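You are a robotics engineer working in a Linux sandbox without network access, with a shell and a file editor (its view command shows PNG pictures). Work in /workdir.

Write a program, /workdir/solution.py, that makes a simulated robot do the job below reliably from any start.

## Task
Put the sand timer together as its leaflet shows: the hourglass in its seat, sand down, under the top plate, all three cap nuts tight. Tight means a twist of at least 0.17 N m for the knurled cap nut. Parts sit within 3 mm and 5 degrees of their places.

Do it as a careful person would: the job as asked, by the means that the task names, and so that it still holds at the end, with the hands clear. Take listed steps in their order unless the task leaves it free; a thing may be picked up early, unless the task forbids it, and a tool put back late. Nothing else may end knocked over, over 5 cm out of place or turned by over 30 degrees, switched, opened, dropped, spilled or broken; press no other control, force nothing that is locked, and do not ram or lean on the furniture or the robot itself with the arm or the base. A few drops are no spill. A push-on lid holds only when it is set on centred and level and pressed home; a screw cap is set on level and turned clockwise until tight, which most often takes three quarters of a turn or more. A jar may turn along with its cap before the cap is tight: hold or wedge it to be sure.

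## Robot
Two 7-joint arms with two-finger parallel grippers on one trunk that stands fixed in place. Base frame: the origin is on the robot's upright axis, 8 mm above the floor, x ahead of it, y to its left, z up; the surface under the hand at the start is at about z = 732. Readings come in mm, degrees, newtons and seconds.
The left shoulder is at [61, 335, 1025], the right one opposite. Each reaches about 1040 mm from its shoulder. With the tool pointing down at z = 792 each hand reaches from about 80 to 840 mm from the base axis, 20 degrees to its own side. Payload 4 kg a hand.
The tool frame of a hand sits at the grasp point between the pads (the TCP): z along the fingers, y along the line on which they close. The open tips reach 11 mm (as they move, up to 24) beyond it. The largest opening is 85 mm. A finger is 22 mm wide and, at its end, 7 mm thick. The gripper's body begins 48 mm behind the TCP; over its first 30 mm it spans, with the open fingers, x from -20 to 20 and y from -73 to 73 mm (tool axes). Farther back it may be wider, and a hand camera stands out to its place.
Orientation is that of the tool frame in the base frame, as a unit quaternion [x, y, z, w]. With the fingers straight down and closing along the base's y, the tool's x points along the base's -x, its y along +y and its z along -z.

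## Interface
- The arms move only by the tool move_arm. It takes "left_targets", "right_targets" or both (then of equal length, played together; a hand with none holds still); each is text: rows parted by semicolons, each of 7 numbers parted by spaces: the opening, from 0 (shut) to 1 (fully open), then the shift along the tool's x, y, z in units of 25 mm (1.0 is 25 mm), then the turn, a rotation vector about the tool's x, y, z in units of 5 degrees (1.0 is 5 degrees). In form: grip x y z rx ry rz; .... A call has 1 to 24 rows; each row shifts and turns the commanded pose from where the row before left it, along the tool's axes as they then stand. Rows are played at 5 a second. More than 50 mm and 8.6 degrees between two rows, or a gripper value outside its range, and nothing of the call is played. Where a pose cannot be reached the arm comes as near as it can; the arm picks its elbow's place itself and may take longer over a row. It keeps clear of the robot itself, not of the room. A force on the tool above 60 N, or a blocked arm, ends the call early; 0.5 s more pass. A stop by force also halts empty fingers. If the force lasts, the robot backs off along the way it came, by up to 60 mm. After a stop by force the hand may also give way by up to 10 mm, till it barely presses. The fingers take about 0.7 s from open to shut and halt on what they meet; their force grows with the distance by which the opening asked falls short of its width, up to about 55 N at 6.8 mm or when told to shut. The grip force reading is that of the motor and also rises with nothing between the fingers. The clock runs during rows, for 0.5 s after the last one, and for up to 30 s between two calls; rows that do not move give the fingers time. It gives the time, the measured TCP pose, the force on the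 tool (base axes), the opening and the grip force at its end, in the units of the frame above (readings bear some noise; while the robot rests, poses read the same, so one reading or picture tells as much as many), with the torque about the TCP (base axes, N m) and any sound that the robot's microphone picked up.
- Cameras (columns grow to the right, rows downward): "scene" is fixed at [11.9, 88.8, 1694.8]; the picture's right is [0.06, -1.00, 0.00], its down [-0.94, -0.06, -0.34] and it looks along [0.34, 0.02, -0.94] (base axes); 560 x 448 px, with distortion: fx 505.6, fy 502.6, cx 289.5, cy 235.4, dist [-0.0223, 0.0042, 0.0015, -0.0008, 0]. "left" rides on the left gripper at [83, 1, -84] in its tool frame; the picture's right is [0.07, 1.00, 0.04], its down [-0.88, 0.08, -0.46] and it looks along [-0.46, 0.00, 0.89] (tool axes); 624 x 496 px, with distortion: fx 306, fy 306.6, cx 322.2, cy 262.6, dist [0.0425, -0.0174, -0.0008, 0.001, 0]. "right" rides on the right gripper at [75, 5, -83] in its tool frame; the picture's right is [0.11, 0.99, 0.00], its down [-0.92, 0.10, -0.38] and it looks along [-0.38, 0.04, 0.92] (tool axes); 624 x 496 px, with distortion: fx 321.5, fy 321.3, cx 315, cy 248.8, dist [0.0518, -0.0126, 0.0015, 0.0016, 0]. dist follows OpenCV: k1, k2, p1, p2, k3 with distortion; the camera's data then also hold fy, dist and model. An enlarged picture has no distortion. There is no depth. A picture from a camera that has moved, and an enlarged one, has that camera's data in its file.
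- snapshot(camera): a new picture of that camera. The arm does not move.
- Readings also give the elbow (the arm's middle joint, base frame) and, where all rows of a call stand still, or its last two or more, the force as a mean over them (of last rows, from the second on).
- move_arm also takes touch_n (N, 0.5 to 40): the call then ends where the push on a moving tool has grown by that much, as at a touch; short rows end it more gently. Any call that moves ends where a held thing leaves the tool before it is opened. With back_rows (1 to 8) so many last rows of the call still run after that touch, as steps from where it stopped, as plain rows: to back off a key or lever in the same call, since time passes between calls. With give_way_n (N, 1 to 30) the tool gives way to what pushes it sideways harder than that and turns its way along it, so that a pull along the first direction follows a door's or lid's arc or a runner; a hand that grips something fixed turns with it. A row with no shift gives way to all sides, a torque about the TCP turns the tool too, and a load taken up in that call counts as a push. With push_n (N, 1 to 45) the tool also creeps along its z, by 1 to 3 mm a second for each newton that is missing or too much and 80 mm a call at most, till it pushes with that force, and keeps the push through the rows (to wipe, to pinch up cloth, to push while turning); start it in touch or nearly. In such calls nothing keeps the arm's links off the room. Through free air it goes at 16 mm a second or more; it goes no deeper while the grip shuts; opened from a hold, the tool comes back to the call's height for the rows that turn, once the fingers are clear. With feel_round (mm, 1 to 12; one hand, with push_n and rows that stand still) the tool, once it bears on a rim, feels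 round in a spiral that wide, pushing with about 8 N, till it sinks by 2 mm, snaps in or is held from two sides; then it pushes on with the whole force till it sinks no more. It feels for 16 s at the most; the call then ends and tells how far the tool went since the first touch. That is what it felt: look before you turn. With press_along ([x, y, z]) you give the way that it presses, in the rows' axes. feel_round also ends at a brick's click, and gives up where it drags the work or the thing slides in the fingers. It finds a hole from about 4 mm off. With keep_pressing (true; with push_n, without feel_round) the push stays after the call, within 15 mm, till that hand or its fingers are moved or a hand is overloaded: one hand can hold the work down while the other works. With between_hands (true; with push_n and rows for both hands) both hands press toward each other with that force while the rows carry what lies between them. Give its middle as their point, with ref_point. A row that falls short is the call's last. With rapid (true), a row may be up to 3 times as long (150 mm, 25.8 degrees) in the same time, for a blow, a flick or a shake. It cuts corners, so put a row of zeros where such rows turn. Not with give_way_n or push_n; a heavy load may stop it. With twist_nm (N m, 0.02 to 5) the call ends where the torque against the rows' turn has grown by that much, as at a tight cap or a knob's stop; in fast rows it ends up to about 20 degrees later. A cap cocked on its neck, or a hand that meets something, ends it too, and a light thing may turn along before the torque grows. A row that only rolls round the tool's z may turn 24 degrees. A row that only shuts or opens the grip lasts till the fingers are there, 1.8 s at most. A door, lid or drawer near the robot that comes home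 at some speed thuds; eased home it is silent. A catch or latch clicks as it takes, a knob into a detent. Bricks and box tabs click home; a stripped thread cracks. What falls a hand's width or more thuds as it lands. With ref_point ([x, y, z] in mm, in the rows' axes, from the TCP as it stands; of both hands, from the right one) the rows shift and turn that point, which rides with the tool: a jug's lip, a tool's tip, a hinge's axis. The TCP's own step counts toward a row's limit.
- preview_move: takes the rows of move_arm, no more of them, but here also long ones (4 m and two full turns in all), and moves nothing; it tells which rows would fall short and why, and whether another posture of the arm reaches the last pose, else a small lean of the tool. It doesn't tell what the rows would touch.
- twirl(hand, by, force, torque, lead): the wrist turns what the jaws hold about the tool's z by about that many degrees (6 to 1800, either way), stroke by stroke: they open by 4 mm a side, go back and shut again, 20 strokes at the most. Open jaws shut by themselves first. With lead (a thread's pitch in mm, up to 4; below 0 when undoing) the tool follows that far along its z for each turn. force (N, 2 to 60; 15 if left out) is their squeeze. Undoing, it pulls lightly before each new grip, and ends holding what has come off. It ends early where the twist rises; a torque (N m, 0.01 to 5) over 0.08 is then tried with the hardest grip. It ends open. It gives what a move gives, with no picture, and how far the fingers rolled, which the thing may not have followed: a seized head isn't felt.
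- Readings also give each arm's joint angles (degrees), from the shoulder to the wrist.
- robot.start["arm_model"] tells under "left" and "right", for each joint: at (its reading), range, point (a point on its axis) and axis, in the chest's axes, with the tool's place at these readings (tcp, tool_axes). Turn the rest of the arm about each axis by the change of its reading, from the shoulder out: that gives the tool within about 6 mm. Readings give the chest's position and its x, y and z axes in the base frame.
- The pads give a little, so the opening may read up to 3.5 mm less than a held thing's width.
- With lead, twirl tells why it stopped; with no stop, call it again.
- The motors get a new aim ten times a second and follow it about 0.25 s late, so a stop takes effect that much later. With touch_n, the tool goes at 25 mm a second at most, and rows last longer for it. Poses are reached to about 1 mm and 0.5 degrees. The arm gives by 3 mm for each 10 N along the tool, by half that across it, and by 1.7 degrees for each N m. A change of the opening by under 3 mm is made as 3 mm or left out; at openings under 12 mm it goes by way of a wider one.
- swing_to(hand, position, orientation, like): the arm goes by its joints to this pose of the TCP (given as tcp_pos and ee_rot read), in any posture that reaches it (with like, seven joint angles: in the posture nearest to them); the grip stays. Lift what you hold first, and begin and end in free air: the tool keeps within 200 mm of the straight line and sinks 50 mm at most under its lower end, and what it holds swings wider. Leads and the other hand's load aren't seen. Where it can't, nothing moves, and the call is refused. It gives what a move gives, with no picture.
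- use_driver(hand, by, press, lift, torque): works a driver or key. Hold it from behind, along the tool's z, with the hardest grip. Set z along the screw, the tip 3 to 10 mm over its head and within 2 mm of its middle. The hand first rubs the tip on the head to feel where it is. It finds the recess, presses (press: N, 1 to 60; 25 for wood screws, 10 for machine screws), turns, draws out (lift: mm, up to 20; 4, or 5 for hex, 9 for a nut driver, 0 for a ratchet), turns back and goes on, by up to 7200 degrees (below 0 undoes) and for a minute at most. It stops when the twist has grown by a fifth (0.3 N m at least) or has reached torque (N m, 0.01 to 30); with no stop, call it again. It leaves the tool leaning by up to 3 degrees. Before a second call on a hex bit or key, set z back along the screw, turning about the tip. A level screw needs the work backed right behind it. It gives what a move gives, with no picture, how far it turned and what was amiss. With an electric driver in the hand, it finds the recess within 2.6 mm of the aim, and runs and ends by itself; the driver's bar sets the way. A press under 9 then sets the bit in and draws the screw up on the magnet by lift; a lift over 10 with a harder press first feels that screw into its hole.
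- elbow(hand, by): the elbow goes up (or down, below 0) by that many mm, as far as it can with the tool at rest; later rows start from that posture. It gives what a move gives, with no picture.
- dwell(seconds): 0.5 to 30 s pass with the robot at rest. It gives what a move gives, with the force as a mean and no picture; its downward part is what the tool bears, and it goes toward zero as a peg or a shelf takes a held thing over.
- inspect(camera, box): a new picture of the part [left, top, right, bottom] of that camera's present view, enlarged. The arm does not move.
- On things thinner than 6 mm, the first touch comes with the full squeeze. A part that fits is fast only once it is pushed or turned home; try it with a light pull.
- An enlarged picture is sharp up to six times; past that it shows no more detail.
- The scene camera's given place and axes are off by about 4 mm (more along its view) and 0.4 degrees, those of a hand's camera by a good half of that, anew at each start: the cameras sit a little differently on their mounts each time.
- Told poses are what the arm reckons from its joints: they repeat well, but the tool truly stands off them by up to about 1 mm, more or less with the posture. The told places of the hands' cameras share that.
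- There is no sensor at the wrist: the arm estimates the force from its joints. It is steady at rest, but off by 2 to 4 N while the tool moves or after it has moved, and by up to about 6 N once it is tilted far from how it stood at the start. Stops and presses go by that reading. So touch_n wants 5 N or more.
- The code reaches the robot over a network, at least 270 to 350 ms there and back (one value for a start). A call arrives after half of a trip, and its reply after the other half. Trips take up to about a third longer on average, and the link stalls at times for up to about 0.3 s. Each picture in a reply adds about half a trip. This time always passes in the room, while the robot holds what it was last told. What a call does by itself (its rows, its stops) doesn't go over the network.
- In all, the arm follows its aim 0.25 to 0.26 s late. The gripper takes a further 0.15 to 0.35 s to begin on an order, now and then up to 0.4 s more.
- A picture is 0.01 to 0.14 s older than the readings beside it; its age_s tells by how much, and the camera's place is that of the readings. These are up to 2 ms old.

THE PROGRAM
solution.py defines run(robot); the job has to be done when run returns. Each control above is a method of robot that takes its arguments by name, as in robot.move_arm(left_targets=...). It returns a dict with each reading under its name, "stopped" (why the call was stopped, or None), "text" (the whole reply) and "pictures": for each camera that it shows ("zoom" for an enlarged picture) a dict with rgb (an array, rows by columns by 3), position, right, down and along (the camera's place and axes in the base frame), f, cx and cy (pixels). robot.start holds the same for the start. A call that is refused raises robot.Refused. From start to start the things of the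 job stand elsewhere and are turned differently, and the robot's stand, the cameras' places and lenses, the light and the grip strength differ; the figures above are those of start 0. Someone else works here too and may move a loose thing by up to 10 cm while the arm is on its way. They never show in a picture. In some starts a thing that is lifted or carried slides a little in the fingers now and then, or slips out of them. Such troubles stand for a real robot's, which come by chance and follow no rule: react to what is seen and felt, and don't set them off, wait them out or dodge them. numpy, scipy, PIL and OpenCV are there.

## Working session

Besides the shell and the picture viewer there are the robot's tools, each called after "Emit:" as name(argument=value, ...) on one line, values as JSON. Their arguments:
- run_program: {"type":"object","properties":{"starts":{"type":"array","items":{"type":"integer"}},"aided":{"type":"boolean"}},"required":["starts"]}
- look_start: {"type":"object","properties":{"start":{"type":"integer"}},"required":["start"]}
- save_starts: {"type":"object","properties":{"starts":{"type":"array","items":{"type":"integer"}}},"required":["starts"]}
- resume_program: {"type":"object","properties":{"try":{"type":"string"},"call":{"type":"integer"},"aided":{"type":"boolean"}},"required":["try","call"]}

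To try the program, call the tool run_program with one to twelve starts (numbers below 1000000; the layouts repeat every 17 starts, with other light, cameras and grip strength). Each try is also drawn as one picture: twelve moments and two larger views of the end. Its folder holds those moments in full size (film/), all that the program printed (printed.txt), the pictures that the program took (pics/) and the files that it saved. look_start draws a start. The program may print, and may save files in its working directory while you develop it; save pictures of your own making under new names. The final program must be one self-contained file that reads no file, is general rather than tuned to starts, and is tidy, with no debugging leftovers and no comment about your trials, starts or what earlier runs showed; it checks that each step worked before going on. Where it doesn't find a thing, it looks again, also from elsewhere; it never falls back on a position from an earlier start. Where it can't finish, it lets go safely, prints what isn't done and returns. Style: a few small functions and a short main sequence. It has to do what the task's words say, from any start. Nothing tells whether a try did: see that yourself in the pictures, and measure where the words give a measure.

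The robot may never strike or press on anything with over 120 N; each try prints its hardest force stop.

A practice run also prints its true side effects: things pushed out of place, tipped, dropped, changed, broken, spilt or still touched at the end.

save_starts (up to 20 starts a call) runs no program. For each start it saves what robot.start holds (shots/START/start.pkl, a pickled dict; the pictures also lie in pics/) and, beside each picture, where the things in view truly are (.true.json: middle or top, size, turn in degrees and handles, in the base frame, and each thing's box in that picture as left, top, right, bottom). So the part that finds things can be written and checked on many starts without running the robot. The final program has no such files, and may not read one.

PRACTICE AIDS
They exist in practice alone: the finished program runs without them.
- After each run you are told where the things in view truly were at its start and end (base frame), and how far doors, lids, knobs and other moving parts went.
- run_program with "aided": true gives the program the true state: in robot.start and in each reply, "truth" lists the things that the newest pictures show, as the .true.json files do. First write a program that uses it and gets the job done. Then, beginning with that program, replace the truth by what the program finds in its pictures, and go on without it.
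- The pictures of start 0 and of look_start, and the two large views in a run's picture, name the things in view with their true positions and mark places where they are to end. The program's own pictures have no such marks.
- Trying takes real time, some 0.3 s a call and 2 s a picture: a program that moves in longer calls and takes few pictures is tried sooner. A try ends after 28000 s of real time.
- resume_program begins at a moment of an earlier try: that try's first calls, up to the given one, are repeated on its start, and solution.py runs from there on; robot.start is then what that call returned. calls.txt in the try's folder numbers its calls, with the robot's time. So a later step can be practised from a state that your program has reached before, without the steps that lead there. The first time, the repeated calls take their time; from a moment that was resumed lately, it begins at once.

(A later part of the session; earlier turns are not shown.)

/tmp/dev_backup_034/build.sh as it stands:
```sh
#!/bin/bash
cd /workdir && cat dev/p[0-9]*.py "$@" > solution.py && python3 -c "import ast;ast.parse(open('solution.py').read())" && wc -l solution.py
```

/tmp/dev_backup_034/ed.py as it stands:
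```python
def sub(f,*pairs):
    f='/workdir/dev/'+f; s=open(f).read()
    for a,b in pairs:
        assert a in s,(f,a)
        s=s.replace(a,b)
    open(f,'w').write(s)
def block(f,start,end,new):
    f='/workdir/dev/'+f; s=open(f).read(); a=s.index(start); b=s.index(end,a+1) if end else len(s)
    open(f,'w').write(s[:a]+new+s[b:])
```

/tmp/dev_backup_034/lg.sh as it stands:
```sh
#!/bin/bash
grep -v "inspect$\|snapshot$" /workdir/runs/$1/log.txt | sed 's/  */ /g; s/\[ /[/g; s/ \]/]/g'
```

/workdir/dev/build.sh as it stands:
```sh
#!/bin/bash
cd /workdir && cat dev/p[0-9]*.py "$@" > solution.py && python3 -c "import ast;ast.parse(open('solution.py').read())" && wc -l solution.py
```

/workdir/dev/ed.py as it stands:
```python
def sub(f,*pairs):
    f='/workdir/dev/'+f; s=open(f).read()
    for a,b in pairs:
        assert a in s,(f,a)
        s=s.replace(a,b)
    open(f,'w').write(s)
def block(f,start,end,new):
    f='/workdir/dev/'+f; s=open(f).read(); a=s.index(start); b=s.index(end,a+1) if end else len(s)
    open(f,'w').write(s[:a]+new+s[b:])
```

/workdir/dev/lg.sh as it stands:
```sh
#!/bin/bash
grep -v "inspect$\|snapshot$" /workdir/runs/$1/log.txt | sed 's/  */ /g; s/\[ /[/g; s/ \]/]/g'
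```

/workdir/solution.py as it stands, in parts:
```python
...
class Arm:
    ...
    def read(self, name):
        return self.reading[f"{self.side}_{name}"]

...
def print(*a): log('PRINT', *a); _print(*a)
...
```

Emit:
resume_program(try="034_start91", call=289)

```text
start 91: the program ran to its end; ended at 1136 s after 254 calls; force stops 0; side effects: none; picture: runs/036_start91/film.png
truly, at the start (base frame, mm): 
truly, at the end (base frame, mm): sand timer frame middle [593.0, -176.0, 833.0], turned 98.0 degrees; hourglass middle [593.0, -176.0, 831.0], turned 146.0 degrees; three-armed top plate middle [584.0, -177.0, 904.0], turned 97.0 degrees; knurled cap nut middle [609.0, -136.0, 926.0], turned -154.0 degrees; knurled cap nut middle [550.0, -182.0, 926.0], turned 88.0 degrees; knurled cap nut middle [619.0, -210.0, 926.0], turned 148.0 degrees; red mailer right inner wall middle [405.0, 529.0, 749.0], turned to 0.0 degrees (shut 90.0, open 0.0); red mailer right wall top middle [433.0, 551.0, 749.0], turned to 0.0 degrees (shut 90.0, open 0.0); red mailer right outer wall middle [460.0, 573.0, 749.0], turned to -0.0 degrees (shut 90.0, open 0.0); white sound lead middle [479.0, -547.0, 750.0]; red mailer right front ear middle [412.0, 649.0, 749.0], turned to -0.0 degrees (shut 90.0, open 0.0); demo reel box middle [423.0, 369.0, 755.0], turned 6.0 degrees; red mailer right back ear middle [523.0, 508.0, 749.0], turned to 0.0 degrees (shut 90.0, open 0.0); white sound plug middle [576.0, -488.0, 753.0], turned -90.0 degrees; yellow video lead middle [456.0, -335.0, 750.0]; red mailer right lid wing middle [588.0, 443.0, 749.0], turned to 0.0 degrees (shut 90.0, open 0.0)
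truly, parts that move: red mailer right inner wall turns from 90 (shut) to 0 (open) degrees: 0 at the start, 0 to 0 on the way, 0 at the end; red mailer right wall top turns from 90 (shut) to 0 (open) degrees: 0 at the start, 0 to 0 on the way, 0 at the end; red mailer right outer wall turns from 90 (shut) to 0 (open) degrees: -0 at the start, -0 to -0 on the way, -0 at the end; red mailer right front ear turns from 90 (shut) to 0 (open) degrees: -0 at the start, -0 to -0 on the way, -0 at the end; red mailer right back ear turns from 90 (shut) to 0 (open) degrees: 0 at the start, 0 to 0 on the way, 0 at the end; red mailer right lid wing turns from 90 (shut) to 0 (open) degrees: 0 at the start, 0 to 0 on the way, 0 at the end; red mailer front wall turns from 90 (shut) to 0 (open) degrees: 0 at the start, 0 to 0 on the way, 0 at the end; red mailer back wall turns from 90 (shut) to 0 (open) degrees: -0 at the start, -0 to -0 on the way, -0 at the end
Trouble: the left arm did not arrive: stopped in row 5 (left hand): the held thing left the tool; the commanded pose is now the measured one.
The sand timer is assembled.
```

```bash
cd /workdir; dev/lg.sh 036_start91 | grep "EXAM\|PRINT\|FEEL\|pick>jaws" | cut -c1-170; sed -n 1,20p dev/p5_bench.py; sed -n 136,182p dev/p5_bench.py
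```

```text
 EXAM cap nut up 1 [658.53 92.58 756.66] axis [0. 0. 1.] 1.00 1.00 0.41 0.42 0.50 0.40 0.46 0.46 0.41 0.40 0.41 0.42 0.38 0.38 bore 0.000
64 assemble>pick>jaws l t734 [655.4, 93.3, 775.5] h-15.1 l0.1 F [-1.2, -1.2, 0.5] w 22.4 47.9 q7 -14.3 ez 1230.0
PRINT Trouble: the left arm did not arrive: stopped in row 5 (left hand): the held thing left the tool; the commanded pose is now the measured one.
 EXAM cap nut up 1 [658.21 94.57 756.66] axis [0. 0. 1.] 1.00 1.00 0.42 0.43 0.44 0.40 0.39 0.37 0.34 0.45 0.43 0.35 0.40 0.39 bore 0.000
135 assemble>pick>jaws l t891 [656.0, 94.9, 775.1] h-14.5 l0.1 F [0.2, -1.5, 1.9] w 22.4 47.5 q7 -14.6 ez 1230.0
 FEEL [-0.27 -0.27 19.7] [-0.16 -0.23 -0.05]
 EXAM cap nut up 1 [471.43 98.54 756.66] axis [0. 0. 1.] 1.00 1.00 0.47 0.38 0.41 0.43 0.38 0.46 0.47 0.48 0.46 0.44 0.47 0.41 bore 0.000
159 assemble>pick>jaws r t948 [471.4, 98.7, 775.0] h45.0 l-0.5 F [1.0, 0.2, 2.4] w 22.1 47.5 q7 -16.8 ez 1255.0
 FEEL [0.35 -0.7 10.98] [-0.23 0.27 0.21]
 FEEL [-0.24 -0.9 13.4] [-0. 0.22 0.2]
 EXAM cap nut up 1 [515.99 -8.63 756.66] axis [0. 0. 1.] 0.92 0.92 0.42 0.41 0.49 0.32 0.36 0.35 0.40 0.40 0.45 0.37 0.40 0.39 bore 0.000
191 assemble>pick>jaws r t1021 [515.7, -8.4, 775.0] h-0.2 l-0.0 F [1.3, 0.1, 0.5] w 22.4 48.2 q7 -45.0 ez 1290.1
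 FEEL [-0.34 0.28 11.08] [0.22 0.07 0.16]
 FEEL [-0.86 -0.27 13.] [0.21 0.18 -0.13]
 EXAM cap nut up 1 [492.85 -8.13 756.66] axis [0. 0. 1.] 0.43 1.00 0.45 0.48 0.42 0.40 0.39 0.45 0.46 0.49 0.49 0.46 0.42 0.41 bore 0.000
222 assemble>pick>jaws r t1078 [492.5, -8.3, 774.4] h30.3 l0.0 F [-0.1, 0.6, -0.1] w 22.4 47.5 q7 -21.3 ez 1295.0
 FEEL [0.12 0.52 11.18] [0.14 -0.06 -0.27]
 FEEL [0.13 1.01 13.3] [-0. 0.37 0.07]
PRINT The sand timer is assembled.
# ---------------------------------------------------------------- the bench

STATIONS = (((360, 320, 90), (340, 120, 75), (560, 120, 75), (580, 320, 90)),
            ((470, 440, 90), (300, 200, 40), (450, 10, 20), (610, 220, 20)))


class Bench:
    """What is known of the arms, the parts and their surroundings."""

    def __init__(self, robot):
        self.robot, self.arms = robot, [Arm(robot, "left"), Arm(robot, "right")]
        self.worker, self.helper = self.arms
        self.parts = [Part(kind, rigid(UP * TABLE_GUESS)) for kind in (FRAME, HOURGLASS, PLATE, NUT, NUT, NUT)]
        self.frame, self.hourglass, self.plate, *self.nuts = self.parts
        self.views = self.leaflet = self.room = self.clutter = None
        self.measured, self.looked_everywhere, self.finished, self.missing = False, False, [], []
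        self.ruled_out = np.zeros(GRID.shape[:2], bool)   # where a close look has shown no part

    @property
    def table(self):


def find_parts(bench):
    """Find the leaflet, the loose parts and the things around them in the survey's views.

    Once there are no more places to look from, a poor likeness will do: a close look decides about it later.
    """
    views, frame, scene = bench.views, bench.frame, [bench.frame, *bench.finished]
    bench.room, bench.missing = free_room(views, bench.table), []
    bench.leaflet = find_leaflet(bench.room, bench.table)
    depth, along, _ = np.moveaxis(apply(inv(bench.leaflet), GRID), -1, 0)
    beside = abs(along) > 215
    allowed, unknown = beside | (depth < 0), beside & (bench.room == 0) & (apart(GRID, frame.place) > 85)
    loose = [part for part in bench.parts[1:] if part not in bench.finished]
    for part in sorted(loose, key=lambda part: part.carrier is frame):
        found = find(part.kind, views, scene, allowed, 0.85)
        if not found and bench.looked_everywhere and part.carrier is not frame:
            found = find(part.kind, views, scene, allowed & ~bench.ruled_out, 0.68)
        if found:
            part.local, part.scale, part.carrier = found.local, found.scale, None
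            allowed &= KDTree(part.surface[:, :2]).query(GRID[..., :2], distance_upper_bound=8)[0] > 8
            unknown &= apart(GRID, part.middle) > 85
        elif part.carrier is not frame:
            bench.missing.append(part)
    if norm(bench.hourglass.place - frame.at(UP * SEAT)) < 3:
        bench.hourglass.local, bench.hourglass.carrier = rigid(UP * SEAT * frame.scale), frame
    bench.clutter = GRID[::8, ::8][unknown[::8, ::8]] + UP * (bench.table + CLUTTER)


def survey(bench):
    """Look over the table with both hands; where something is missing, from more places."""
    bench.views = []
    for stations in STATIONS:
        for arm in bench.arms:
            make_way(bench, arm)
            arm.opening = FULL_OPEN
            for x, y, heading in stations:
                travel(bench, arm, hand_pose((x, arm.sign * y, TABLE_GUESS + 335), arm.sign * heading))
                bench.views.append(arm.snapshot())
        bench.looked_everywhere = stations is STATIONS[-1]
        if find_frame(bench):
            find_parts(bench)
            if not bench.missing or bench.looked_everywhere:
                return
    raise Trouble("the frame was not found")
```

```bash
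cd /workdir; dev/build.sh; python3 -m pyflakes solution.py 2>&1 | head; python3 - <<'EOF'
import ast,re,collections
src=open('/workdir/solution.py').read()
words=collections.Counter(re.findall(r'[A-Za-z_]\w*',re.sub(r'""".*?"""|#[^\n]*','',src,flags=re.S)))
names=set()
for n in ast.walk(ast.parse(src)):
    if isinstance(n,(ast.FunctionDef,ast.ClassDef)): names.add(n.name)
    if isinstance(n,ast.Name) and isinstance(n.ctx,ast.Store): names.add(n.id)
    if isinstance(n,ast.Attribute) and isinstance(n.ctx,ast.Store): names.add(n.attr)
    if isinstance(n,ast.alias): names.add(n.asname or n.name)
print('used once:',[n for n in names if words[n]<2])
print(sorted([(n.end_lineno-n.lineno+1,n.name) for n in ast.walk(ast.parse(src)) if isinstance(n,ast.FunctionDef)])[-6:])
EOF
grep -n "open(\|pickle\|truth\|print(\|start [0-9]" solution.py; awk 'length>120' solution.py
```

```text
1205 solution.py
python3.13: No module named pyflakes
used once: ['nuts', '__post_init__', 'run']
[(21, 'install'), (24, 'adjust'), (25, 'find_parts'), (25, 'tighten'), (26, 'measure'), (31, 'mount')]
1192:        print(f"Trouble: {trouble}.")
1205:    print(f"Not done: fitting the {', '.join(left)}." if left else "The sand timer is assembled.")
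```

```bash
cd /workdir/dev; python3 - <<'EOF'
from ed import sub
sub('p5_bench.py',("self.frame, self.hourglass, self.plate, *self.nuts = self.parts","self.frame, self.hourglass, self.plate = self.parts[:3]"))
EOF
cd ..; dev/build.sh; md5sum solution.py; cp solution.py /tmp/final_candidate.py
```

```text
1205 solution.py
9464fedb47bd28d60887c48bcace1cca  solution.py
```

Emit:
run_program(starts=[102,103,104,105,106,107,108,109,110,111,112,113])

```text
start 102: the program ran to its end; ended at 1157 s after 395 calls; force stops 0; side effects: none; picture: runs/037_start102/film.png
truly, at the start (base frame, mm): sand timer frame middle [385.0, 70.0, 817.0], turned -161.0 degrees; hourglass middle [403.0, -112.0, 801.0], turned 152.0 degrees; three-armed top plate middle [328.0, 326.0, 738.0], turned -3.0 degrees; knurled cap nut middle [447.0, 162.0, 740.0], turned 44.0 degrees; knurled cap nut middle [265.0, 10.0, 740.0], turned -154.0 degrees; knurled cap nut middle [327.0, 186.0, 740.0], turned 13.0 degrees; business card box middle [461.0, 472.0, 739.0], turned -24.0 degrees; demo reel box middle [316.0, 452.0, 756.0], turned 6.0 degrees; red mailer right lid wing middle [498.0, 604.0, 733.0], turned to 0.0 degrees (shut 90.0, open 0.0); red mailer right back ear middle [408.0, 619.0, 733.0], turned to 0.0 degrees (shut 90.0, open 0.0); red mailer right inner wall middle [300.0, 567.0, 733.0], turned to 0.0 degrees (shut 90.0, open 0.0); red mailer right wall top middle [309.0, 600.0, 733.0], turned to 0.0 degrees (shut 90.0, open 0.0); red mailer right outer wall middle [319.0, 634.0, 733.0], turned to -0.0 degrees (shut 90.0, open 0.0); yellow video plug middle [505.0, -235.0, 737.0], turned -100.0 degrees; red mailer lid middle [529.0, 713.0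, 733.0], turned to -0.0 degrees (shut 90.0, open 0.0); yellow video lead middle [382.0, -269.0, 734.0]
truly, at the end (base frame, mm): sand timer frame middle [387.0, 69.0, 817.0], turned -166.0 degrees; hourglass middle [386.0, 69.0, 815.0], turned -133.0 degrees; three-armed top plate middle [392.0, 75.0, 887.0], turned -46.0 degrees; knurled cap nut middle [418.0, 99.0, 902.0], turned -140.0 degrees; knurled cap nut middle [346.0, 81.0, 902.0], turned 140.0 degrees; knurled cap nut middle [397.0, 28.0, 902.0], turned -140.0 degrees; demo reel box middle [316.0, 452.0, 756.0], turned 6.0 degrees; business card box middle [461.0, 472.0, 739.0], turned -24.0 degrees; white sound lead middle [403.0, -419.0, 734.0]; white sound plug middle [511.0, -507.0, 737.0], turned -128.0 degrees; red mailer right lid wing middle [498.0, 604.0, 733.0], turned to 0.0 degrees (shut 90.0, open 0.0); yellow video plug middle [493.0, -333.0, 737.0], turned -94.0 degrees; white sound plug middle [526.0, -345.0, 737.0], turned -75.0 degrees; yellow video lead middle [382.0, -269.0, 734.0]
truly, parts that move: red mailer right lid wing turns from 90 (shut) to 0 (open) degrees: 0 at the start, 0 to 0 on the way, 0 at the end; red mailer right back ear turns from 90 (shut) to 0 (open) degrees: 0 at the start, 0 to 0 on the way, 0 at the end; red mailer right inner wall turns from 90 (shut) to 0 (open) degrees: 0 at the start, 0 to 0 on the way, 0 at the end; red mailer right wall top turns from 90 (shut) to 0 (open) degrees: 0 at the start, 0 to 0 on the way, 0 at the end; red mailer right outer wall turns from 90 (shut) to 0 (open) degrees: -0 at the start, -0 to -0 on the way, -0 at the end; red mailer lid turns from 90 (shut) to 0 (open) degrees: -0 at the start, -0 to -0 on the way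, -0 at the end; red mailer tuck flap turns from 90 (shut) to 0 (open) degrees: -0 at the start, -0 to -0 on the way, -0 at the end; red mailer back wall turns from 90 (shut) to 0 (open) degrees: -0 at the start, -0 to -0 on the way, -0 at the end
Trouble: the top plate is not where it was expected.
The sand timer is assembled.

start 103: the program ran to its end; ended at 1474 s after 500 calls; force stops 0; side effects: none; picture: runs/037_start103/film.png
truly, at the start (base frame, mm): sand timer frame middle [485.0, -51.0, 808.0], turned -90.0 degrees; hourglass middle [628.0, -76.0, 794.0], turned 174.0 degrees; three-armed top plate middle [393.0, 46.0, 737.0], turned 122.0 degrees; knurled cap nut middle [618.0, 87.0, 739.0], turned 113.0 degrees; knurled cap nut middle [356.0, -38.0, 739.0], turned -122.0 degrees; knurled cap nut middle [397.0, -203.0, 739.0], turned 157.0 degrees; business card box middle [485.0, 342.0, 739.0], turned 37.0 degrees; demo reel box middle [338.0, 330.0, 740.0], turned 43.0 degrees; yellow video plug middle [614.0, -435.0, 737.0], turned -76.0 degrees; red mailer right inner wall middle [451.0, 448.0, 733.0], turned to 0.0 degrees (shut 90.0, open 0.0); yellow video lead middle [491.0, -481.0, 734.0]; yellow video plug middle [596.0, -471.0, 737.0], turned -73.0 degrees; leaflet middle [821.0, -30.0, 864.0], turned -78.0 degrees; red mailer right wall top middle [441.0, 481.0, 733.0], turned to 0.0 degrees (shut 90.0, open 0.0); white sound plug middle [585.0, -507.0, 737.0], turned -51.0 degrees; red mailer right outer wall middle [430.0, 515.0, 733.0], turned to -0.0 degrees (shut 90.0, open 0.0)
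truly, at the end (base frame, mm): sand timer frame middle [490.0, -60.0, 808.0], turned -112.0 degrees; hourglass middle [491.0, -60.0, 806.0], turned -147.0 degrees; three-armed top plate middle [484.0, -65.0, 871.0], turned 128.0 degrees; knurled cap nut middle [526.0, -74.0, 885.0], turned -174.0 degrees; knurled cap nut middle [485.0, -22.0, 885.0], turned -131.0 degrees; knurled cap nut middle [460.0, -84.0, 885.0], turned -165.0 degrees; red mailer right front ear middle [342.0, 496.0, 733.0], turned to -0.0 degrees (shut 90.0, open 0.0); red mailer right outer wall middle [430.0, 515.0, 733.0], turned to -0.0 degrees (shut 90.0, open 0.0); red mailer right wall top middle [441.0, 481.0, 733.0], turned to 0.0 degrees (shut 90.0, open 0.0); red mailer right inner wall middle [451.0, 448.0, 733.0], turned to 0.0 degrees (shut 90.0, open 0.0); yellow video lead middle [491.0, -481.0, 734.0]; white sound lead middle [510.0, -606.0, 734.0]; demo reel box middle [338.0, 330.0, 740.0], turned 43.0 degrees; business card box middle [485.0, 342.0, 739.0], turned 37.0 degrees; white sound plug middle [585.0, -507.0, 737.0], turned -51.0 degrees; yellow video plug middle [596.0, -471.0, 737.0], turned -73.0 degrees
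truly, parts that move: red mailer right inner wall turns from 90 (shut) to 0 (open) degrees: 0 at the start, 0 to 0 on the way, 0 at the end; red mailer right wall top turns from 90 (shut) to 0 (open) degrees: 0 at the start, 0 to 0 on the way, 0 at the end; red mailer right outer wall turns from 90 (shut) to 0 (open) degrees: -0 at the start, -0 to -0 on the way, -0 at the end; red mailer right front ear turns from 90 (shut) to 0 (open) degrees: -0 at the start, -0 to -0 on the way, -0 at the end; red mailer front wall turns from 90 (shut) to 0 (open) degrees: 0 at the start, 0 to 0 on the way, 0 at the end; red mailer right back ear turns from 90 (shut) to 0 (open) degrees: 0 at the start, 0 to 0 on the way, 0 at the end; red mailer back wall turns from 90 (shut) to 0 (open) degrees: -0 at the start, -0 to -0 on the way, -0 at the end; red mailer right lid wing turns from 90 (shut) to 0 (open) degrees: 0 at the start, 0 to 0 on the way, 0 at the end
Trouble: the nut does not come down tight on the plate.
Trouble: the nut does not come down tight on the plate.
The sand timer is assembled.

start 104: the program ran to its end; ended at 1254 s after 379 calls; force stops 0; side effects: none; picture: runs/037_start104/film.png
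truly, at the start (base frame, mm): sand timer frame middle [527.0, -165.0, 807.0], turned 115.0 degrees; hourglass middle [607.0, -18.0, 793.0], turned -67.0 degrees; three-armed top plate middle [514.0, 129.0, 736.0], turned -84.0 degrees; knurled cap nut middle [357.0, -28.0, 738.0], turned 38.0 degrees; knurled cap nut middle [429.0, -11.0, 738.0], turned 24.0 degrees; knurled cap nut middle [417.0, -89.0, 738.0], turned -139.0 degrees; yellow video plug middle [470.0, -392.0, 736.0], turned -108.0 degrees; yellow video plug middle [441.0, -424.0, 736.0], turned -82.0 degrees; white sound plug middle [440.0, -496.0, 735.0], turned -100.0 degrees; demo reel box middle [405.0, 274.0, 738.0], turned -51.0 degrees; business card box middle [610.0, 321.0, 738.0], turned -59.0 degrees; yellow video lead middle [341.0, -396.0, 733.0]; white sound plug middle [515.0, -612.0, 735.0], turned -99.0 degrees; leaflet middle [778.0, -117.0, 863.0], turned -101.0 degrees; white sound lead middle [362.0, -567.0, 733.0]; red mailer right lid wing middle [535.0, 443.0, 732.0], turned to 0.0 degrees (shut 90.0, open 0.0)
truly, at the end (base frame, mm): sand timer frame middle [526.0, -164.0, 807.0], turned 114.0 degrees; hourglass middle [526.0, -164.0, 805.0], turned -141.0 degrees; three-armed top plate middle [532.0, -169.0, 870.0], turned -125.0 degrees; knurled cap nut middle [530.0, -126.0, 884.0], turned 156.0 degrees; knurled cap nut middle [491.0, -180.0, 884.0], turned -125.0 degrees; knurled cap nut middle [558.0, -187.0, 884.0], turned 40.0 degrees; red mailer right wall top middle [371.0, 538.0, 732.0], turned to 0.0 degrees (shut 90.0, open 0.0); red mailer right inner wall middle [345.0, 514.0, 732.0], turned to 0.0 degrees (shut 90.0, open 0.0); white sound plug middle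 [440.0, -496.0, 735.0], turned -100.0 degrees; red mailer right outer wall middle [397.0, 562.0, 732.0], turned to -0.0 degrees (shut 90.0, open 0.0); white sound lead middle [362.0, -567.0, 733.0]; red mailer right back ear middle [465.0, 503.0, 732.0], turned to 0.0 degrees (shut 90.0, open 0.0); yellow video plug middle [441.0, -424.0, 736.0], turned -82.0 degrees; yellow video lead middle [341.0, -396.0, 733.0]; yellow video plug middle [470.0, -392.0, 736.0], turned -108.0 degrees; white sound plug middle [515.0, -612.0, 735.0], turned -99.0 degrees
truly, parts that move: red mailer right lid wing turns from 90 (shut) to 0 (open) degrees: 0 at the start, 0 to 0 on the way, 0 at the end; red mailer right back ear turns from 90 (shut) to 0 (open) degrees: 0 at the start, 0 to 0 on the way, 0 at the end; red mailer right inner wall turns from 90 (shut) to 0 (open) degrees: 0 at the start, 0 to 0 on the way, 0 at the end; red mailer tuck flap turns from 90 (shut) to 0 (open) degrees: -0 at the start, -0 to -0 on the way, -0 at the end; red mailer right wall top turns from 90 (shut) to 0 (open) degrees: 0 at the start, 0 to 0 on the way, 0 at the end; red mailer right outer wall turns from 90 (shut) to 0 (open) degrees: -0 at the start, -0 to -0 on the way, -0 at the end; red mailer right front ear turns from 90 (shut) to 0 (open) degrees: -0 at the start, -0 to -0 on the way, -0 at the end; red mailer back wall turns from 90 (shut) to 0 (open) degrees: -0 at the start, -0 to -0 on the way, -0 at the end
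Trouble: the cap nut is not where it was expected.
The sand timer is assembled.

start 105: the program ran to its end; ended at 1209 s after 343 calls; force stops 0; side effects: none; picture: runs/037_start105/film.png
truly, at the start (base frame, mm): sand timer frame middle [474.0, -15.0, 819.0], turned 21.0 degrees; hourglass middle [448.0, -194.0, 805.0], turned 98.0 degrees; three-armed top plate middle [491.0, 139.0, 746.0], turned 75.0 degrees; knurled cap nut middle [330.0, 22.0, 748.0], turned 158.0 degrees; knurled cap nut middle [362.0, -51.0, 748.0], turned -88.0 degrees; knurled cap nut middle [345.0, -150.0, 748.0], turned -140.0 degrees; business card box middle [493.0, 408.0, 748.0], turned 17.0 degrees; demo reel box middle [335.0, 404.0, 747.0], turned 26.0 degrees; red mailer right inner wall middle [506.0, 527.0, 741.0], turned to 0.0 degrees (shut 90.0, open 0.0); yellow video plug middle [435.0, -321.0, 746.0], turned -78.0 degrees; red mailer right wall top middle [492.0, 559.0, 741.0], turned to 0.0 degrees (shut 90.0, open 0.0); yellow video plug middle [486.0, -390.0, 746.0], turned -68.0 degrees; yellow video lead middle [349.0, -394.0, 744.0]; red mailer right outer wall middle [479.0, 591.0, 741.0], turned to -0.0 degrees (shut 90.0, open 0.0); red mailer right front ear middle [392.0, 565.0, 741.0], turned to -0.0 degrees (shut 90.0, open 0.0); white sound plug middle [474.0, -450.0, 745.0], turned -102.0 degrees
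truly, at the end (base frame, mm): sand timer frame middle [471.0, -15.0, 819.0], turned 17.0 degrees; hourglass middle [471.0, -15.0, 817.0], turned 87.0 degrees; three-armed top plate middle [469.0, -8.0, 885.0], turned 18.0 degrees; knurled cap nut middle [460.0, 23.0, 899.0], turned -62.0 degrees; knurled cap nut middle [510.0, -24.0, 899.0], turned 82.0 degrees; white sound lead middle [367.0, -496.0, 742.0]; red mailer right front ear middle [392.0, 565.0, 741.0], turned to -0.0 degrees (shut 90.0, open 0.0); white sound plug middle [474.0, -450.0, 745.0], turned -102.0 degrees; demo reel box middle [335.0, 404.0, 747.0], turned 26.0 degrees; white sound plug middle [496.0, -577.0, 745.0], turned -112.0 degrees; red mailer right wall top middle [492.0, 559.0, 741.0], turned to 0.0 degrees (shut 90.0, open 0.0); yellow video lead middle [349.0, -394.0, 744.0]; red mailer right outer wall middle [479.0, 591.0, 741.0], turned to -0.0 degrees (shut 90.0, open 0.0); red mailer right inner wall middle [506.0, 527.0, 741.0], turned to 0.0 degrees (shut 90.0, open 0.0); business card box middle [493.0, 408.0, 748.0], turned 17.0 degrees; yellow video plug middle [486.0, -390.0, 746.0], turned -68.0 degrees
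truly, parts that move: red mailer right inner wall turns from 90 (shut) to 0 (open) degrees: 0 at the start, 0 to 0 on the way, 0 at the end; red mailer right wall top turns from 90 (shut) to 0 (open) degrees: 0 at the start, 0 to 0 on the way, 0 at the end; red mailer right outer wall turns from 90 (shut) to 0 (open) degrees: -0 at the start, -0 to -0 on the way, -0 at the end; red mailer right front ear turns from 90 (shut) to 0 (open) degrees: -0 at the start, -0 to -0 on the way, -0 at the end; red mailer front wall turns from 90 (shut) to 0 (open) degrees: 0 at the start, 0 to 0 on the way, 0 at the end; red mailer right back ear turns from 90 (shut) to 0 (open) degrees: 0 at the start, 0 to 0 on the way, 0 at the end
The sand timer is assembled.

start 106: the program ran to its end; ended at 1216 s after 382 calls; force stops 0; side effects: none; picture: runs/037_start106/film.png
truly, at the start (base frame, mm): sand timer frame middle [476.0, -211.0, 824.0], turned 153.0 degrees; hourglass middle [369.0, -284.0, 809.0], turned -80.0 degrees; three-armed top plate middle [521.0, 99.0, 745.0], turned -140.0 degrees; knurled cap nut middle [444.0, -87.0, 747.0], turned 44.0 degrees; knurled cap nut middle [559.0, -56.0, 747.0], turned -23.0 degrees; knurled cap nut middle [493.0, -33.0, 747.0], turned -49.0 degrees; yellow video plug middle [537.0, -407.0, 744.0], turned -84.0 degrees; yellow video lead middle [423.0, -455.0, 741.0]; yellow video plug middle [545.0, -478.0, 744.0], turned -84.0 degrees; white sound plug middle [529.0, -539.0, 743.0], turned -30.0 degrees; demo reel box middle [379.0, 251.0, 746.0], turned -38.0 degrees; leaflet middle [740.0, -61.0, 871.0], turned -84.0 degrees; business card box middle [510.0, 289.0, 746.0], turned 54.0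 degrees
truly, at the end (base frame, mm): sand timer frame middle [477.0, -207.0, 824.0], turned 154.0 degrees; hourglass middle [477.0, -207.0, 822.0], turned -135.0 degrees; three-armed top plate middle [486.0, -206.0, 895.0], turned -86.0 degrees; knurled cap nut middle [453.0, -171.0, 911.0], turned -152.0 degrees; knurled cap nut middle [458.0, -246.0, 911.0], turned 121.0 degrees; knurled cap nut middle [520.0, -204.0, 911.0], turned -176.0 degrees; red mailer right outer wall middle [350.0, 485.0, 740.0], turned to -0.0 degrees (shut 90.0, open 0.0); red mailer right back ear middle [435.0, 517.0, 740.0], turned to 0.0 degrees (shut 90.0, open 0.0); yellow video lead middle [423.0, -455.0, 741.0]; red mailer right wall top middle [359.0, 451.0, 740.0], turned to 0.0 degrees (shut 90.0, open 0.0); red mailer right inner wall middle [368.0, 417.0, 740.0], turned to 0.0 degrees (shut 90.0, open 0.0); red mailer right front ear middle [261.0, 471.0, 740.0], turned to -0.0 degrees (shut 90.0, open 0.0); white sound lead middle [442.0, -648.0, 741.0]; white sound plug middle [529.0, -539.0, 743.0], turned -30.0 degrees; yellow video plug middle [545.0, -478.0, 744.0], turned -84.0 degrees; yellow video plug middle [537.0, -407.0, 744.0], turned -84.0 degrees
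truly, parts that move: red mailer right inner wall turns from 90 (shut) to 0 (open) degrees: 0 at the start, 0 to 0 on the way, 0 at the end; red mailer right wall top turns from 90 (shut) to 0 (open) degrees: 0 at the start, 0 to 0 on the way, 0 at the end; red mailer right outer wall turns from 90 (shut) to 0 (open) degrees: -0 at the start, -0 to -0 on the way, -0 at the end; red mailer right front ear turns from 90 (shut) to 0 (open) degrees: -0 at the start, -0 to -0 on the way, -0 at the end; red mailer right back ear turns from 90 (shut) to 0 (open) degrees: 0 at the start, 0 to 0 on the way, 0 at the end; red mailer back wall turns from 90 (shut) to 0 (open) degrees: -0 at the start, -0 to -0 on the way, -0 at the end; red mailer right lid wing turns from 90 (shut) to 0 (open) degrees: 0 at the start, 0 to 0 on the way, 0 at the end; red mailer front wall turns from 90 (shut) to 0 (open) degrees: 0 at the start, 0 to 0 on the way, 0 at the end
Trouble: the cap nut is not where it was expected.
The sand timer is assembled.

start 107: the program ran to its end; ended at 1276 s after 396 calls; force stops 0; side effects: none; picture: runs/037_start107/film.png
truly, at the start (base frame, mm): sand timer frame middle [442.0, -185.0, 826.0], turned 82.0 degrees; hourglass middle [541.0, -360.0, 812.0], turned 41.0 degrees; three-armed top plate middle [449.0, -30.0, 754.0], turned -29.0 degrees; knurled cap nut middle [291.0, -196.0, 756.0], turned -106.0 degrees; knurled cap nut middle [334.0, -176.0, 756.0], turned 86.0 degrees; knurled cap nut middle [415.0, -323.0, 756.0], turned 12.0 degrees; business card box middle [458.0, 142.0, 778.0], turned -52.0 degrees; yellow video plug middle [418.0, -497.0, 754.0], turned -132.0 degrees; yellow video lead middle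 [338.0, -505.0, 751.0]; demo reel box middle [399.0, 245.0, 756.0], turned 55.0 degrees; yellow video plug middle [468.0, -596.0, 754.0], turned -116.0 degrees; white sound plug middle [414.0, -690.0, 753.0], turned -110.0 degrees; red mailer right inner wall middle [434.0, 331.0, 750.0], turned to 0.0 degrees (shut 90.0, open 0.0); white sound lead middle [288.0, -678.0, 751.0]; white sound plug middle [394.0, -722.0, 753.0], turned -101.0 degrees; leaflet middle [690.0, -178.0, 881.0], turned -94.0 degrees
truly, at the end (base frame, mm): sand timer frame middle [442.0, -183.0, 826.0], turned 82.0 degrees; hourglass middle [442.0, -182.0, 824.0], turned 84.0 degrees; three-armed top plate middle [446.0, -176.0, 890.0], turned -38.0 degrees; knurled cap nut middle [466.0, -152.0, 905.0], turned 119.0 degrees; knurled cap nut middle [403.0, -177.0, 905.0], turned 94.0 degrees; knurled cap nut middle [456.0, -219.0, 905.0], turned 17.0 degrees; yellow video plug middle [418.0, -497.0, 754.0], turned -132.0 degrees; yellow video lead middle [338.0, -505.0, 751.0]; red mailer front wall middle [349.0, 537.0, 750.0], turned to 0.0 degrees (shut 90.0, open 0.0); red mailer middle [440.0, 534.0, 750.0], turned -92.0 degrees; yellow video plug middle [468.0, -596.0, 754.0], turned -116.0 degrees; red mailer right front ear middle [346.0, 413.0, 750.0], turned to -0.0 degrees (shut 90.0, open 0.0); red mailer right outer wall middle [436.0, 401.0, 750.0], turned to -0.0 degrees (shut 90.0, open 0.0); red mailer back wall middle [531.0, 532.0, 750.0], turned to -0.0 degrees (shut 90.0, open 0.0); red mailer right wall top middle [435.0, 366.0, 750.0], turned to 0.0 degrees (shut 90.0, open 0.0); white sound plug middle [414.0, -690.0, 753.0], turned -110.0 degrees
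truly, parts that move: red mailer right inner wall turns from 90 (shut) to 0 (open) degrees: 0 at the start, 0 to 0 on the way, 0 at the end; red mailer right wall top turns from 90 (shut) to 0 (open) degrees: 0 at the start, 0 to 0 on the way, 0 at the end; red mailer right outer wall turns from 90 (shut) to 0 (open) degrees: -0 at the start, -0 to -0 on the way, -0 at the end; red mailer right back ear turns from 90 (shut) to 0 (open) degrees: 0 at the start, 0 to 0 on the way, 0 at the end; red mailer right front ear turns from 90 (shut) to 0 (open) degrees: -0 at the start, -0 to -0 on the way, -0 at the end; red mailer right lid wing turns from 90 (shut) to 0 (open) degrees: 0 at the start, 0 to 0 on the way, 0 at the end; red mailer front wall turns from 90 (shut) to 0 (open) degrees: 0 at the start, 0 to 0 on the way, 0 at the end; red mailer back wall turns from 90 (shut) to 0 (open) degrees: -0 at the start, -0 to -0 on the way, -0 at the end
The sand timer is assembled.

start 108: the program ran to its end; ended at 1480 s after 418 calls; force stops 0; side effects: none; picture: runs/037_start108/film.png
truly, at the start (base frame, mm): 
truly, at the end (base frame, mm): sand timer frame middle [594.0, -177.0, 833.0], turned 102.0 degrees; hourglass middle [594.0, -176.0, 831.0], turned 157.0 degrees; three-armed top plate middle [599.0, -184.0, 904.0], turned -138.0 degrees; knurled cap nut middle [607.0, -136.0, 920.0], turned 131.0 degrees; knurled cap nut middle [552.0, -186.0, 920.0], turned 13.0 degrees; knurled cap nut middle [623.0, -209.0, 920.0], turned 83.0 degrees; red mailer right inner wall middle [405.0, 529.0, 749.0], turned to 0.0 degrees (shut 90.0, open 0.0); red mailer right wall top middle [433.0, 551.0, 749.0], turned to 0.0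 degrees (shut 90.0, open 0.0); red mailer right outer wall middle [460.0, 573.0, 749.0], turned to -0.0 degrees (shut 90.0, open 0.0); white sound lead middle [482.0, -547.0, 750.0]; red mailer right back ear middle [523.0, 508.0, 749.0], turned to 0.0 degrees (shut 90.0, open 0.0); demo reel box middle [423.0, 369.0, 755.0], turned 6.0 degrees; yellow video lead middle [456.0, -336.0, 750.0]; white sound plug middle [582.0, -486.0, 753.0], turned -88.0 degrees; red mailer right lid wing middle [588.0, 443.0, 749.0], turned to 0.0 degrees (shut 90.0, open 0.0); yellow video plug middle [568.0, -385.0, 753.0], turned -105.0 degrees
truly, parts that move: red mailer right inner wall turns from 90 (shut) to 0 (open) degrees: 0 at the start, 0 to 0 on the way, 0 at the end; red mailer right wall top turns from 90 (shut) to 0 (open) degrees: 0 at the start, 0 to 0 on the way, 0 at the end; red mailer right outer wall turns from 90 (shut) to 0 (open) degrees: -0 at the start, -0 to -0 on the way, -0 at the end; red mailer right back ear turns from 90 (shut) to 0 (open) degrees: 0 at the start, 0 to 0 on the way, 0 at the end; red mailer right lid wing turns from 90 (shut) to 0 (open) degrees: 0 at the start, 0 to 0 on the way, 0 at the end; red mailer right front ear turns from 90 (shut) to 0 (open) degrees: -0 at the start, -0 to -0 on the way, -0 at the end; red mailer back wall turns from 90 (shut) to 0 (open) degrees: -0 at the start, -0 to -0 on the way, -0 at the end
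The sand timer is assembled.

start 109: the program ran to its end; ended at 1527 s after 542 calls; force stops 0; side effects: none; picture: runs/037_start109/film.png
truly, at the start (base frame, mm): sand timer frame middle [515.0, -144.0, 829.0], turned 101.0 degrees; hourglass middle [315.0, -240.0, 813.0], turned 178.0 degrees; three-armed top plate middle [399.0, 62.0, 749.0], turned -156.0 degrees; knurled cap nut middle [330.0, -183.0, 751.0], turned -176.0 degrees; knurled cap nut middle [360.0, 168.0, 751.0], turned 45.0 degrees; knurled cap nut middle [428.0, -238.0, 751.0], turned 23.0 degrees; business card box middle [544.0, 290.0, 750.0], turned 58.0 degrees; demo reel box middle [392.0, 283.0, 750.0], turned -36.0 degrees; yellow video plug middle [497.0, -363.0, 748.0], turned -64.0 degrees; leaflet middle [761.0, 33.0, 875.0], turned -99.0 degrees; red mailer right lid wing middle [475.0, 453.0, 743.0], turned to 0.0 degrees (shut 90.0, open 0.0); yellow video lead middle [383.0, -448.0, 745.0]; yellow video plug middle [499.0, -497.0, 748.0], turned -78.0 degrees; red mailer right back ear middle [393.0, 494.0, 743.0], turned to 0.0 degrees (shut 90.0, open 0.0); red mailer tuck flap middle [608.0, 502.0, 743.0], turned to -0.0 degrees (shut 90.0, open 0.0); red mailer lid middle [536.0, 549.0, 743.0], turned to -0.0 degrees (shut 90.0, open 0.0)
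truly, at the end (base frame, mm): sand timer frame middle [517.0, -144.0, 829.0], turned 98.0 degrees; hourglass middle [518.0, -145.0, 827.0], turned -175.0 degrees; three-armed top plate middle [522.0, -152.0, 901.0], turned -143.0 degrees; knurled cap nut middle [544.0, -179.0, 917.0], turned -111.0 degrees; knurled cap nut middle [534.0, -104.0, 917.0], turned 67.0 degrees; knurled cap nut middle [474.0, -150.0, 917.0], turned 50.0 degrees; red mailer right back ear middle [393.0, 494.0, 743.0], turned to 0.0 degrees (shut 90.0, open 0.0); yellow video lead middle [383.0, -448.0, 745.0]; red mailer right outer wall middle [313.0, 535.0, 743.0], turned to -0.0 degrees (shut 90.0, open 0.0); white sound lead middle [417.0, -599.0, 745.0]; red mailer right wall top middle [293.0, 505.0, 743.0], turned to 0.0 degrees (shut 90.0, open 0.0); red mailer back wall middle [461.0, 597.0, 743.0], turned to -0.0 degrees (shut 90.0, open 0.0); yellow video plug middle [499.0, -497.0, 748.0], turned -78.0 degrees; red mailer right inner wall middle [275.0, 476.0, 743.0], turned to 0.0 degrees (shut 90.0, open 0.0); red mailer right lid wing middle [475.0, 453.0, 743.0], turned to 0.0 degrees (shut 90.0, open 0.0); white sound plug middle [501.0, -581.0, 747.0], turned -115.0 degrees
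truly, parts that move: red mailer right lid wing turns from 90 (shut) to 0 (open) degrees: 0 at the start, 0 to 0 on the way, 0 at the end; red mailer right back ear turns from 90 (shut) to 0 (open) degrees: 0 at the start, 0 to 0 on the way, 0 at the end; red mailer tuck flap turns from 90 (shut) to 0 (open) degrees: -0 at the start, -0 to -0 on the way, -0 at the end; red mailer lid turns from 90 (shut) to 0 (open) degrees: -0 at the start, -0 to -0 on the way, -0 at the end; red mailer right inner wall turns from 90 (shut) to 0 (open) degrees: 0 at the start, 0 to 0 on the way, 0 at the end; red mailer right outer wall turns from 90 (shut) to 0 (open) degrees: -0 at the start, -0 to -0 on the way, -0 at the end; red mailer right wall top turns from 90 (shut) to 0 (open) degrees: 0 at the start, 0 to 0 on the way, 0 at the end; red mailer back wall turns from 90 (shut) to 0 (open) degrees: -0 at the start, -0 to -0 on the way, -0 at the end
Trouble: the right arm did not arrive: stopped in row 6 (right hand): the held thing left the tool; the commanded pose is now the measured one.
Trouble: the right arm did not arrive: stopped in row 6 (right hand): the held thing left the tool; the commanded pose is now the measured one.
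Trouble: the cap nut is not where it was expected.
Trouble: the cap nut is not where it was expected.
The sand timer is assembled.

start 110: the program ran to its end; ended at 1194 s after 341 calls; force stops 0; side effects: none; picture: runs/037_start110/film.png
truly, at the start (base frame, mm): sand timer frame middle [471.0, -160.0, 827.0], turned -7.0 degrees; hourglass middle [319.0, 13.0, 812.0], turned 9.0 degrees; three-armed top plate middle [410.0, 197.0, 752.0], turned 117.0 degrees; knurled cap nut middle [489.0, 32.0, 754.0], turned 64.0 degrees; knurled cap nut middle [389.0, -11.0, 754.0], turned 121.0 degrees; knurled cap nut middle [432.0, 22.0, 754.0], turned -85.0 degrees; yellow video lead middle [404.0, -256.0, 748.0]; leaflet middle [704.0, 18.0, 878.0], turned -88.0 degrees; business card box middle [493.0, 397.0, 753.0], turned 35.0 degrees; yellow video plug middle [451.0, -348.0, 751.0], turned -133.0 degrees; yellow video plug middle [516.0, -328.0, 751.0], turned -110.0 degrees; demo reel box middle [338.0, 420.0, 753.0], turned 17.0 degrees; white sound plug middle [462.0, -472.0, 751.0], turned -61.0 degrees; red mailer right front ear middle [452.0, 513.0, 747.0], turned to -0.0 degrees (shut 90.0, open 0.0)
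truly, at the end (base frame, mm): sand timer frame middle [465.0, -157.0, 827.0], turned -12.0 degrees; hourglass middle [466.0, -157.0, 825.0], turned -29.0 degrees; three-armed top plate middle [457.0, -159.0, 894.0], turned 108.0 degrees; knurled cap nut middle [496.0, -184.0, 909.0], turned 40.0 degrees; knurled cap nut middle [426.0, -169.0, 909.0], turned 68.0 degrees; knurled cap nut middle [474.0, -117.0, 909.0], turned -136.0 degrees; white sound plug middle [431.0, -517.0, 751.0], turned -90.0 degrees; white sound lead middle [337.0, -518.0, 750.0]; red mailer front wall middle [348.0, 580.0, 747.0], turned to 0.0 degrees (shut 90.0, open 0.0); red mailer right front ear middle [452.0, 513.0, 747.0], turned to -0.0 degrees (shut 90.0, open 0.0); white sound plug middle [462.0, -472.0, 751.0], turned -61.0 degrees; demo reel box middle [338.0, 420.0, 753.0], turned 17.0 degrees; red mailer middle [398.0, 656.0, 747.0], turned -33.0 degrees; red mailer right outer wall middle [509.0, 583.0, 747.0], turned to -0.0 degrees (shut 90.0, open 0.0); business card box middle [493.0, 397.0, 753.0], turned 35.0 degrees; red mailer right wall top middle [539.0, 563.0, 747.0], turned to 0.0 degrees (shut 90.0, open 0.0)
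truly, parts that move: red mailer right front ear turns from 90 (shut) to 0 (open) degrees: -0 at the start, -0 to -0 on the way, -0 at the end; red mailer front wall turns from 90 (shut) to 0 (open) degrees: 0 at the start, 0 to 0 on the way, 0 at the end; red mailer right inner wall turns from 90 (shut) to 0 (open) degrees: 0 at the start, 0 to 0 on the way, 0 at the end; red mailer right wall top turns from 90 (shut) to 0 (open) degrees: 0 at the start, 0 to 0 on the way, 0 at the end; red mailer right outer wall turns from 90 (shut) to 0 (open) degrees: -0 at the start, -0 to -0 on the way, -0 at the end; red mailer left front ear turns from 90 (shut) to 0 (open) degrees: -0 at the start, -0 to -0 on the way, -0 at the end
The sand timer is assembled.

start 111: the program ran to its end; ended at 3689 s after 1640 calls; force stops 0; side effects: none; picture: runs/037_start111/film.png
truly, at the start (base frame, mm): sand timer frame middle [530.0, -42.0, 826.0], turned 66.0 degrees; hourglass middle [392.0, -64.0, 811.0], turned -117.0 degrees; three-armed top plate middle [487.0, 122.0, 750.0], turned -42.0 degrees; knurled cap nut middle [308.0, 70.0, 752.0], turned 132.0 degrees; knurled cap nut middle [330.0, -211.0, 752.0], turned -93.0 degrees; knurled cap nut middle [397.0, -172.0, 752.0], turned 167.0 degrees; demo reel box middle [352.0, 207.0, 751.0], turned 5.0 degrees; yellow video plug middle [474.0, -410.0, 750.0], turned -110.0 degrees; leaflet middle [728.0, -69.0, 877.0], turned -83.0 degrees; business card box middle [466.0, 295.0, 752.0], turned -16.0 degrees; yellow video lead middle [373.0, -466.0, 747.0]; red mailer right inner wall middle [524.0, 408.0, 745.0], turned to 0.0 degrees (shut 90.0, open 0.0); red mailer right front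 ear middle [405.0, 421.0, 745.0], turned to -0.0 degrees (shut 90.0, open 0.0); yellow video plug middle [497.0, -563.0, 750.0], turned -121.0 degrees; red mailer right wall top middle [504.0, 436.0, 745.0], turned to 0.0 degrees (shut 90.0, open 0.0)
truly, at the end (base frame, mm): sand timer frame middle [533.0, -46.0, 826.0], turned 54.0 degrees; hourglass middle [534.0, -43.0, 828.0], turned -83.0 degrees; three-armed top plate middle [540.0, -44.0, 897.0], turned -67.0 degrees; knurled cap nut middle [419.0, 57.0, 752.0], turned 112.0 degrees; knurled cap nut middle [500.0, -22.0, 913.0], turned 103.0 degrees; knurled cap nut middle [528.0, -87.0, 909.0], turned -167.0 degrees; red mailer front wall middle [332.0, 521.0, 745.0], turned to 0.0 degrees (shut 90.0, open 0.0); yellow video lead middle [373.0, -466.0, 747.0]; red mailer middle [406.0, 573.0, 745.0], turned -54.0 degrees; white sound lead middle [377.0, -606.0, 746.0]; red mailer right front ear middle [405.0, 421.0, 745.0], turned to -0.0 degrees (shut 90.0, open 0.0); red mailer right outer wall middle [483.0, 465.0, 745.0], turned to -0.0 degrees (shut 90.0, open 0.0); white sound plug middle [447.0, -627.0, 750.0], turned -149.0 degrees; yellow video plug middle [497.0, -563.0, 750.0], turned -121.0 degrees; yellow video plug middle [474.0, -410.0, 750.0], turned -110.0 degrees; red mailer right wall top middle [504.0, 436.0, 745.0], turned to 0.0 degrees (shut 90.0, open 0.0)
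truly, parts that move: red mailer right inner wall turns from 90 (shut) to 0 (open) degrees: 0 at the start, 0 to 0 on the way, 0 at the end; red mailer right front ear turns from 90 (shut) to 0 (open) degrees: -0 at the start, -0 to -0 on the way, -0 at the end; red mailer right wall top turns from 90 (shut) to 0 (open) degrees: 0 at the start, 0 to 0 on the way, 0 at the end; red mailer right outer wall turns from 90 (shut) to 0 (open) degrees: -0 at the start, -0 to -0 on the way, -0 at the end; red mailer front wall turns from 90 (shut) to 0 (open) degrees: 0 at the start, 0 to 0 on the way, 0 at the end; red mailer right back ear turns from 90 (shut) to 0 (open) degrees: 0 at the start, 0 to 0 on the way, 0 at the end; red mailer back wall turns from 90 (shut) to 0 (open) degrees: -0 at the start, -0 to -0 on the way, -0 at the end
Trouble: the right arm did not arrive: stopped in row 11 (right hand): the held thing left the tool; the commanded pose is now the measured one.
Trouble: the nut does not come down tight on the plate.
Trouble: the nut does not come down tight on the plate.
Trouble: the nut does not come down tight on the plate.
Trouble: the nut does not come down tight on the plate.
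Trouble: the nut does not come down tight on the plate.
Trouble: the nut does not come down tight on the plate.
Trouble: the nut does not come down tight on the plate.
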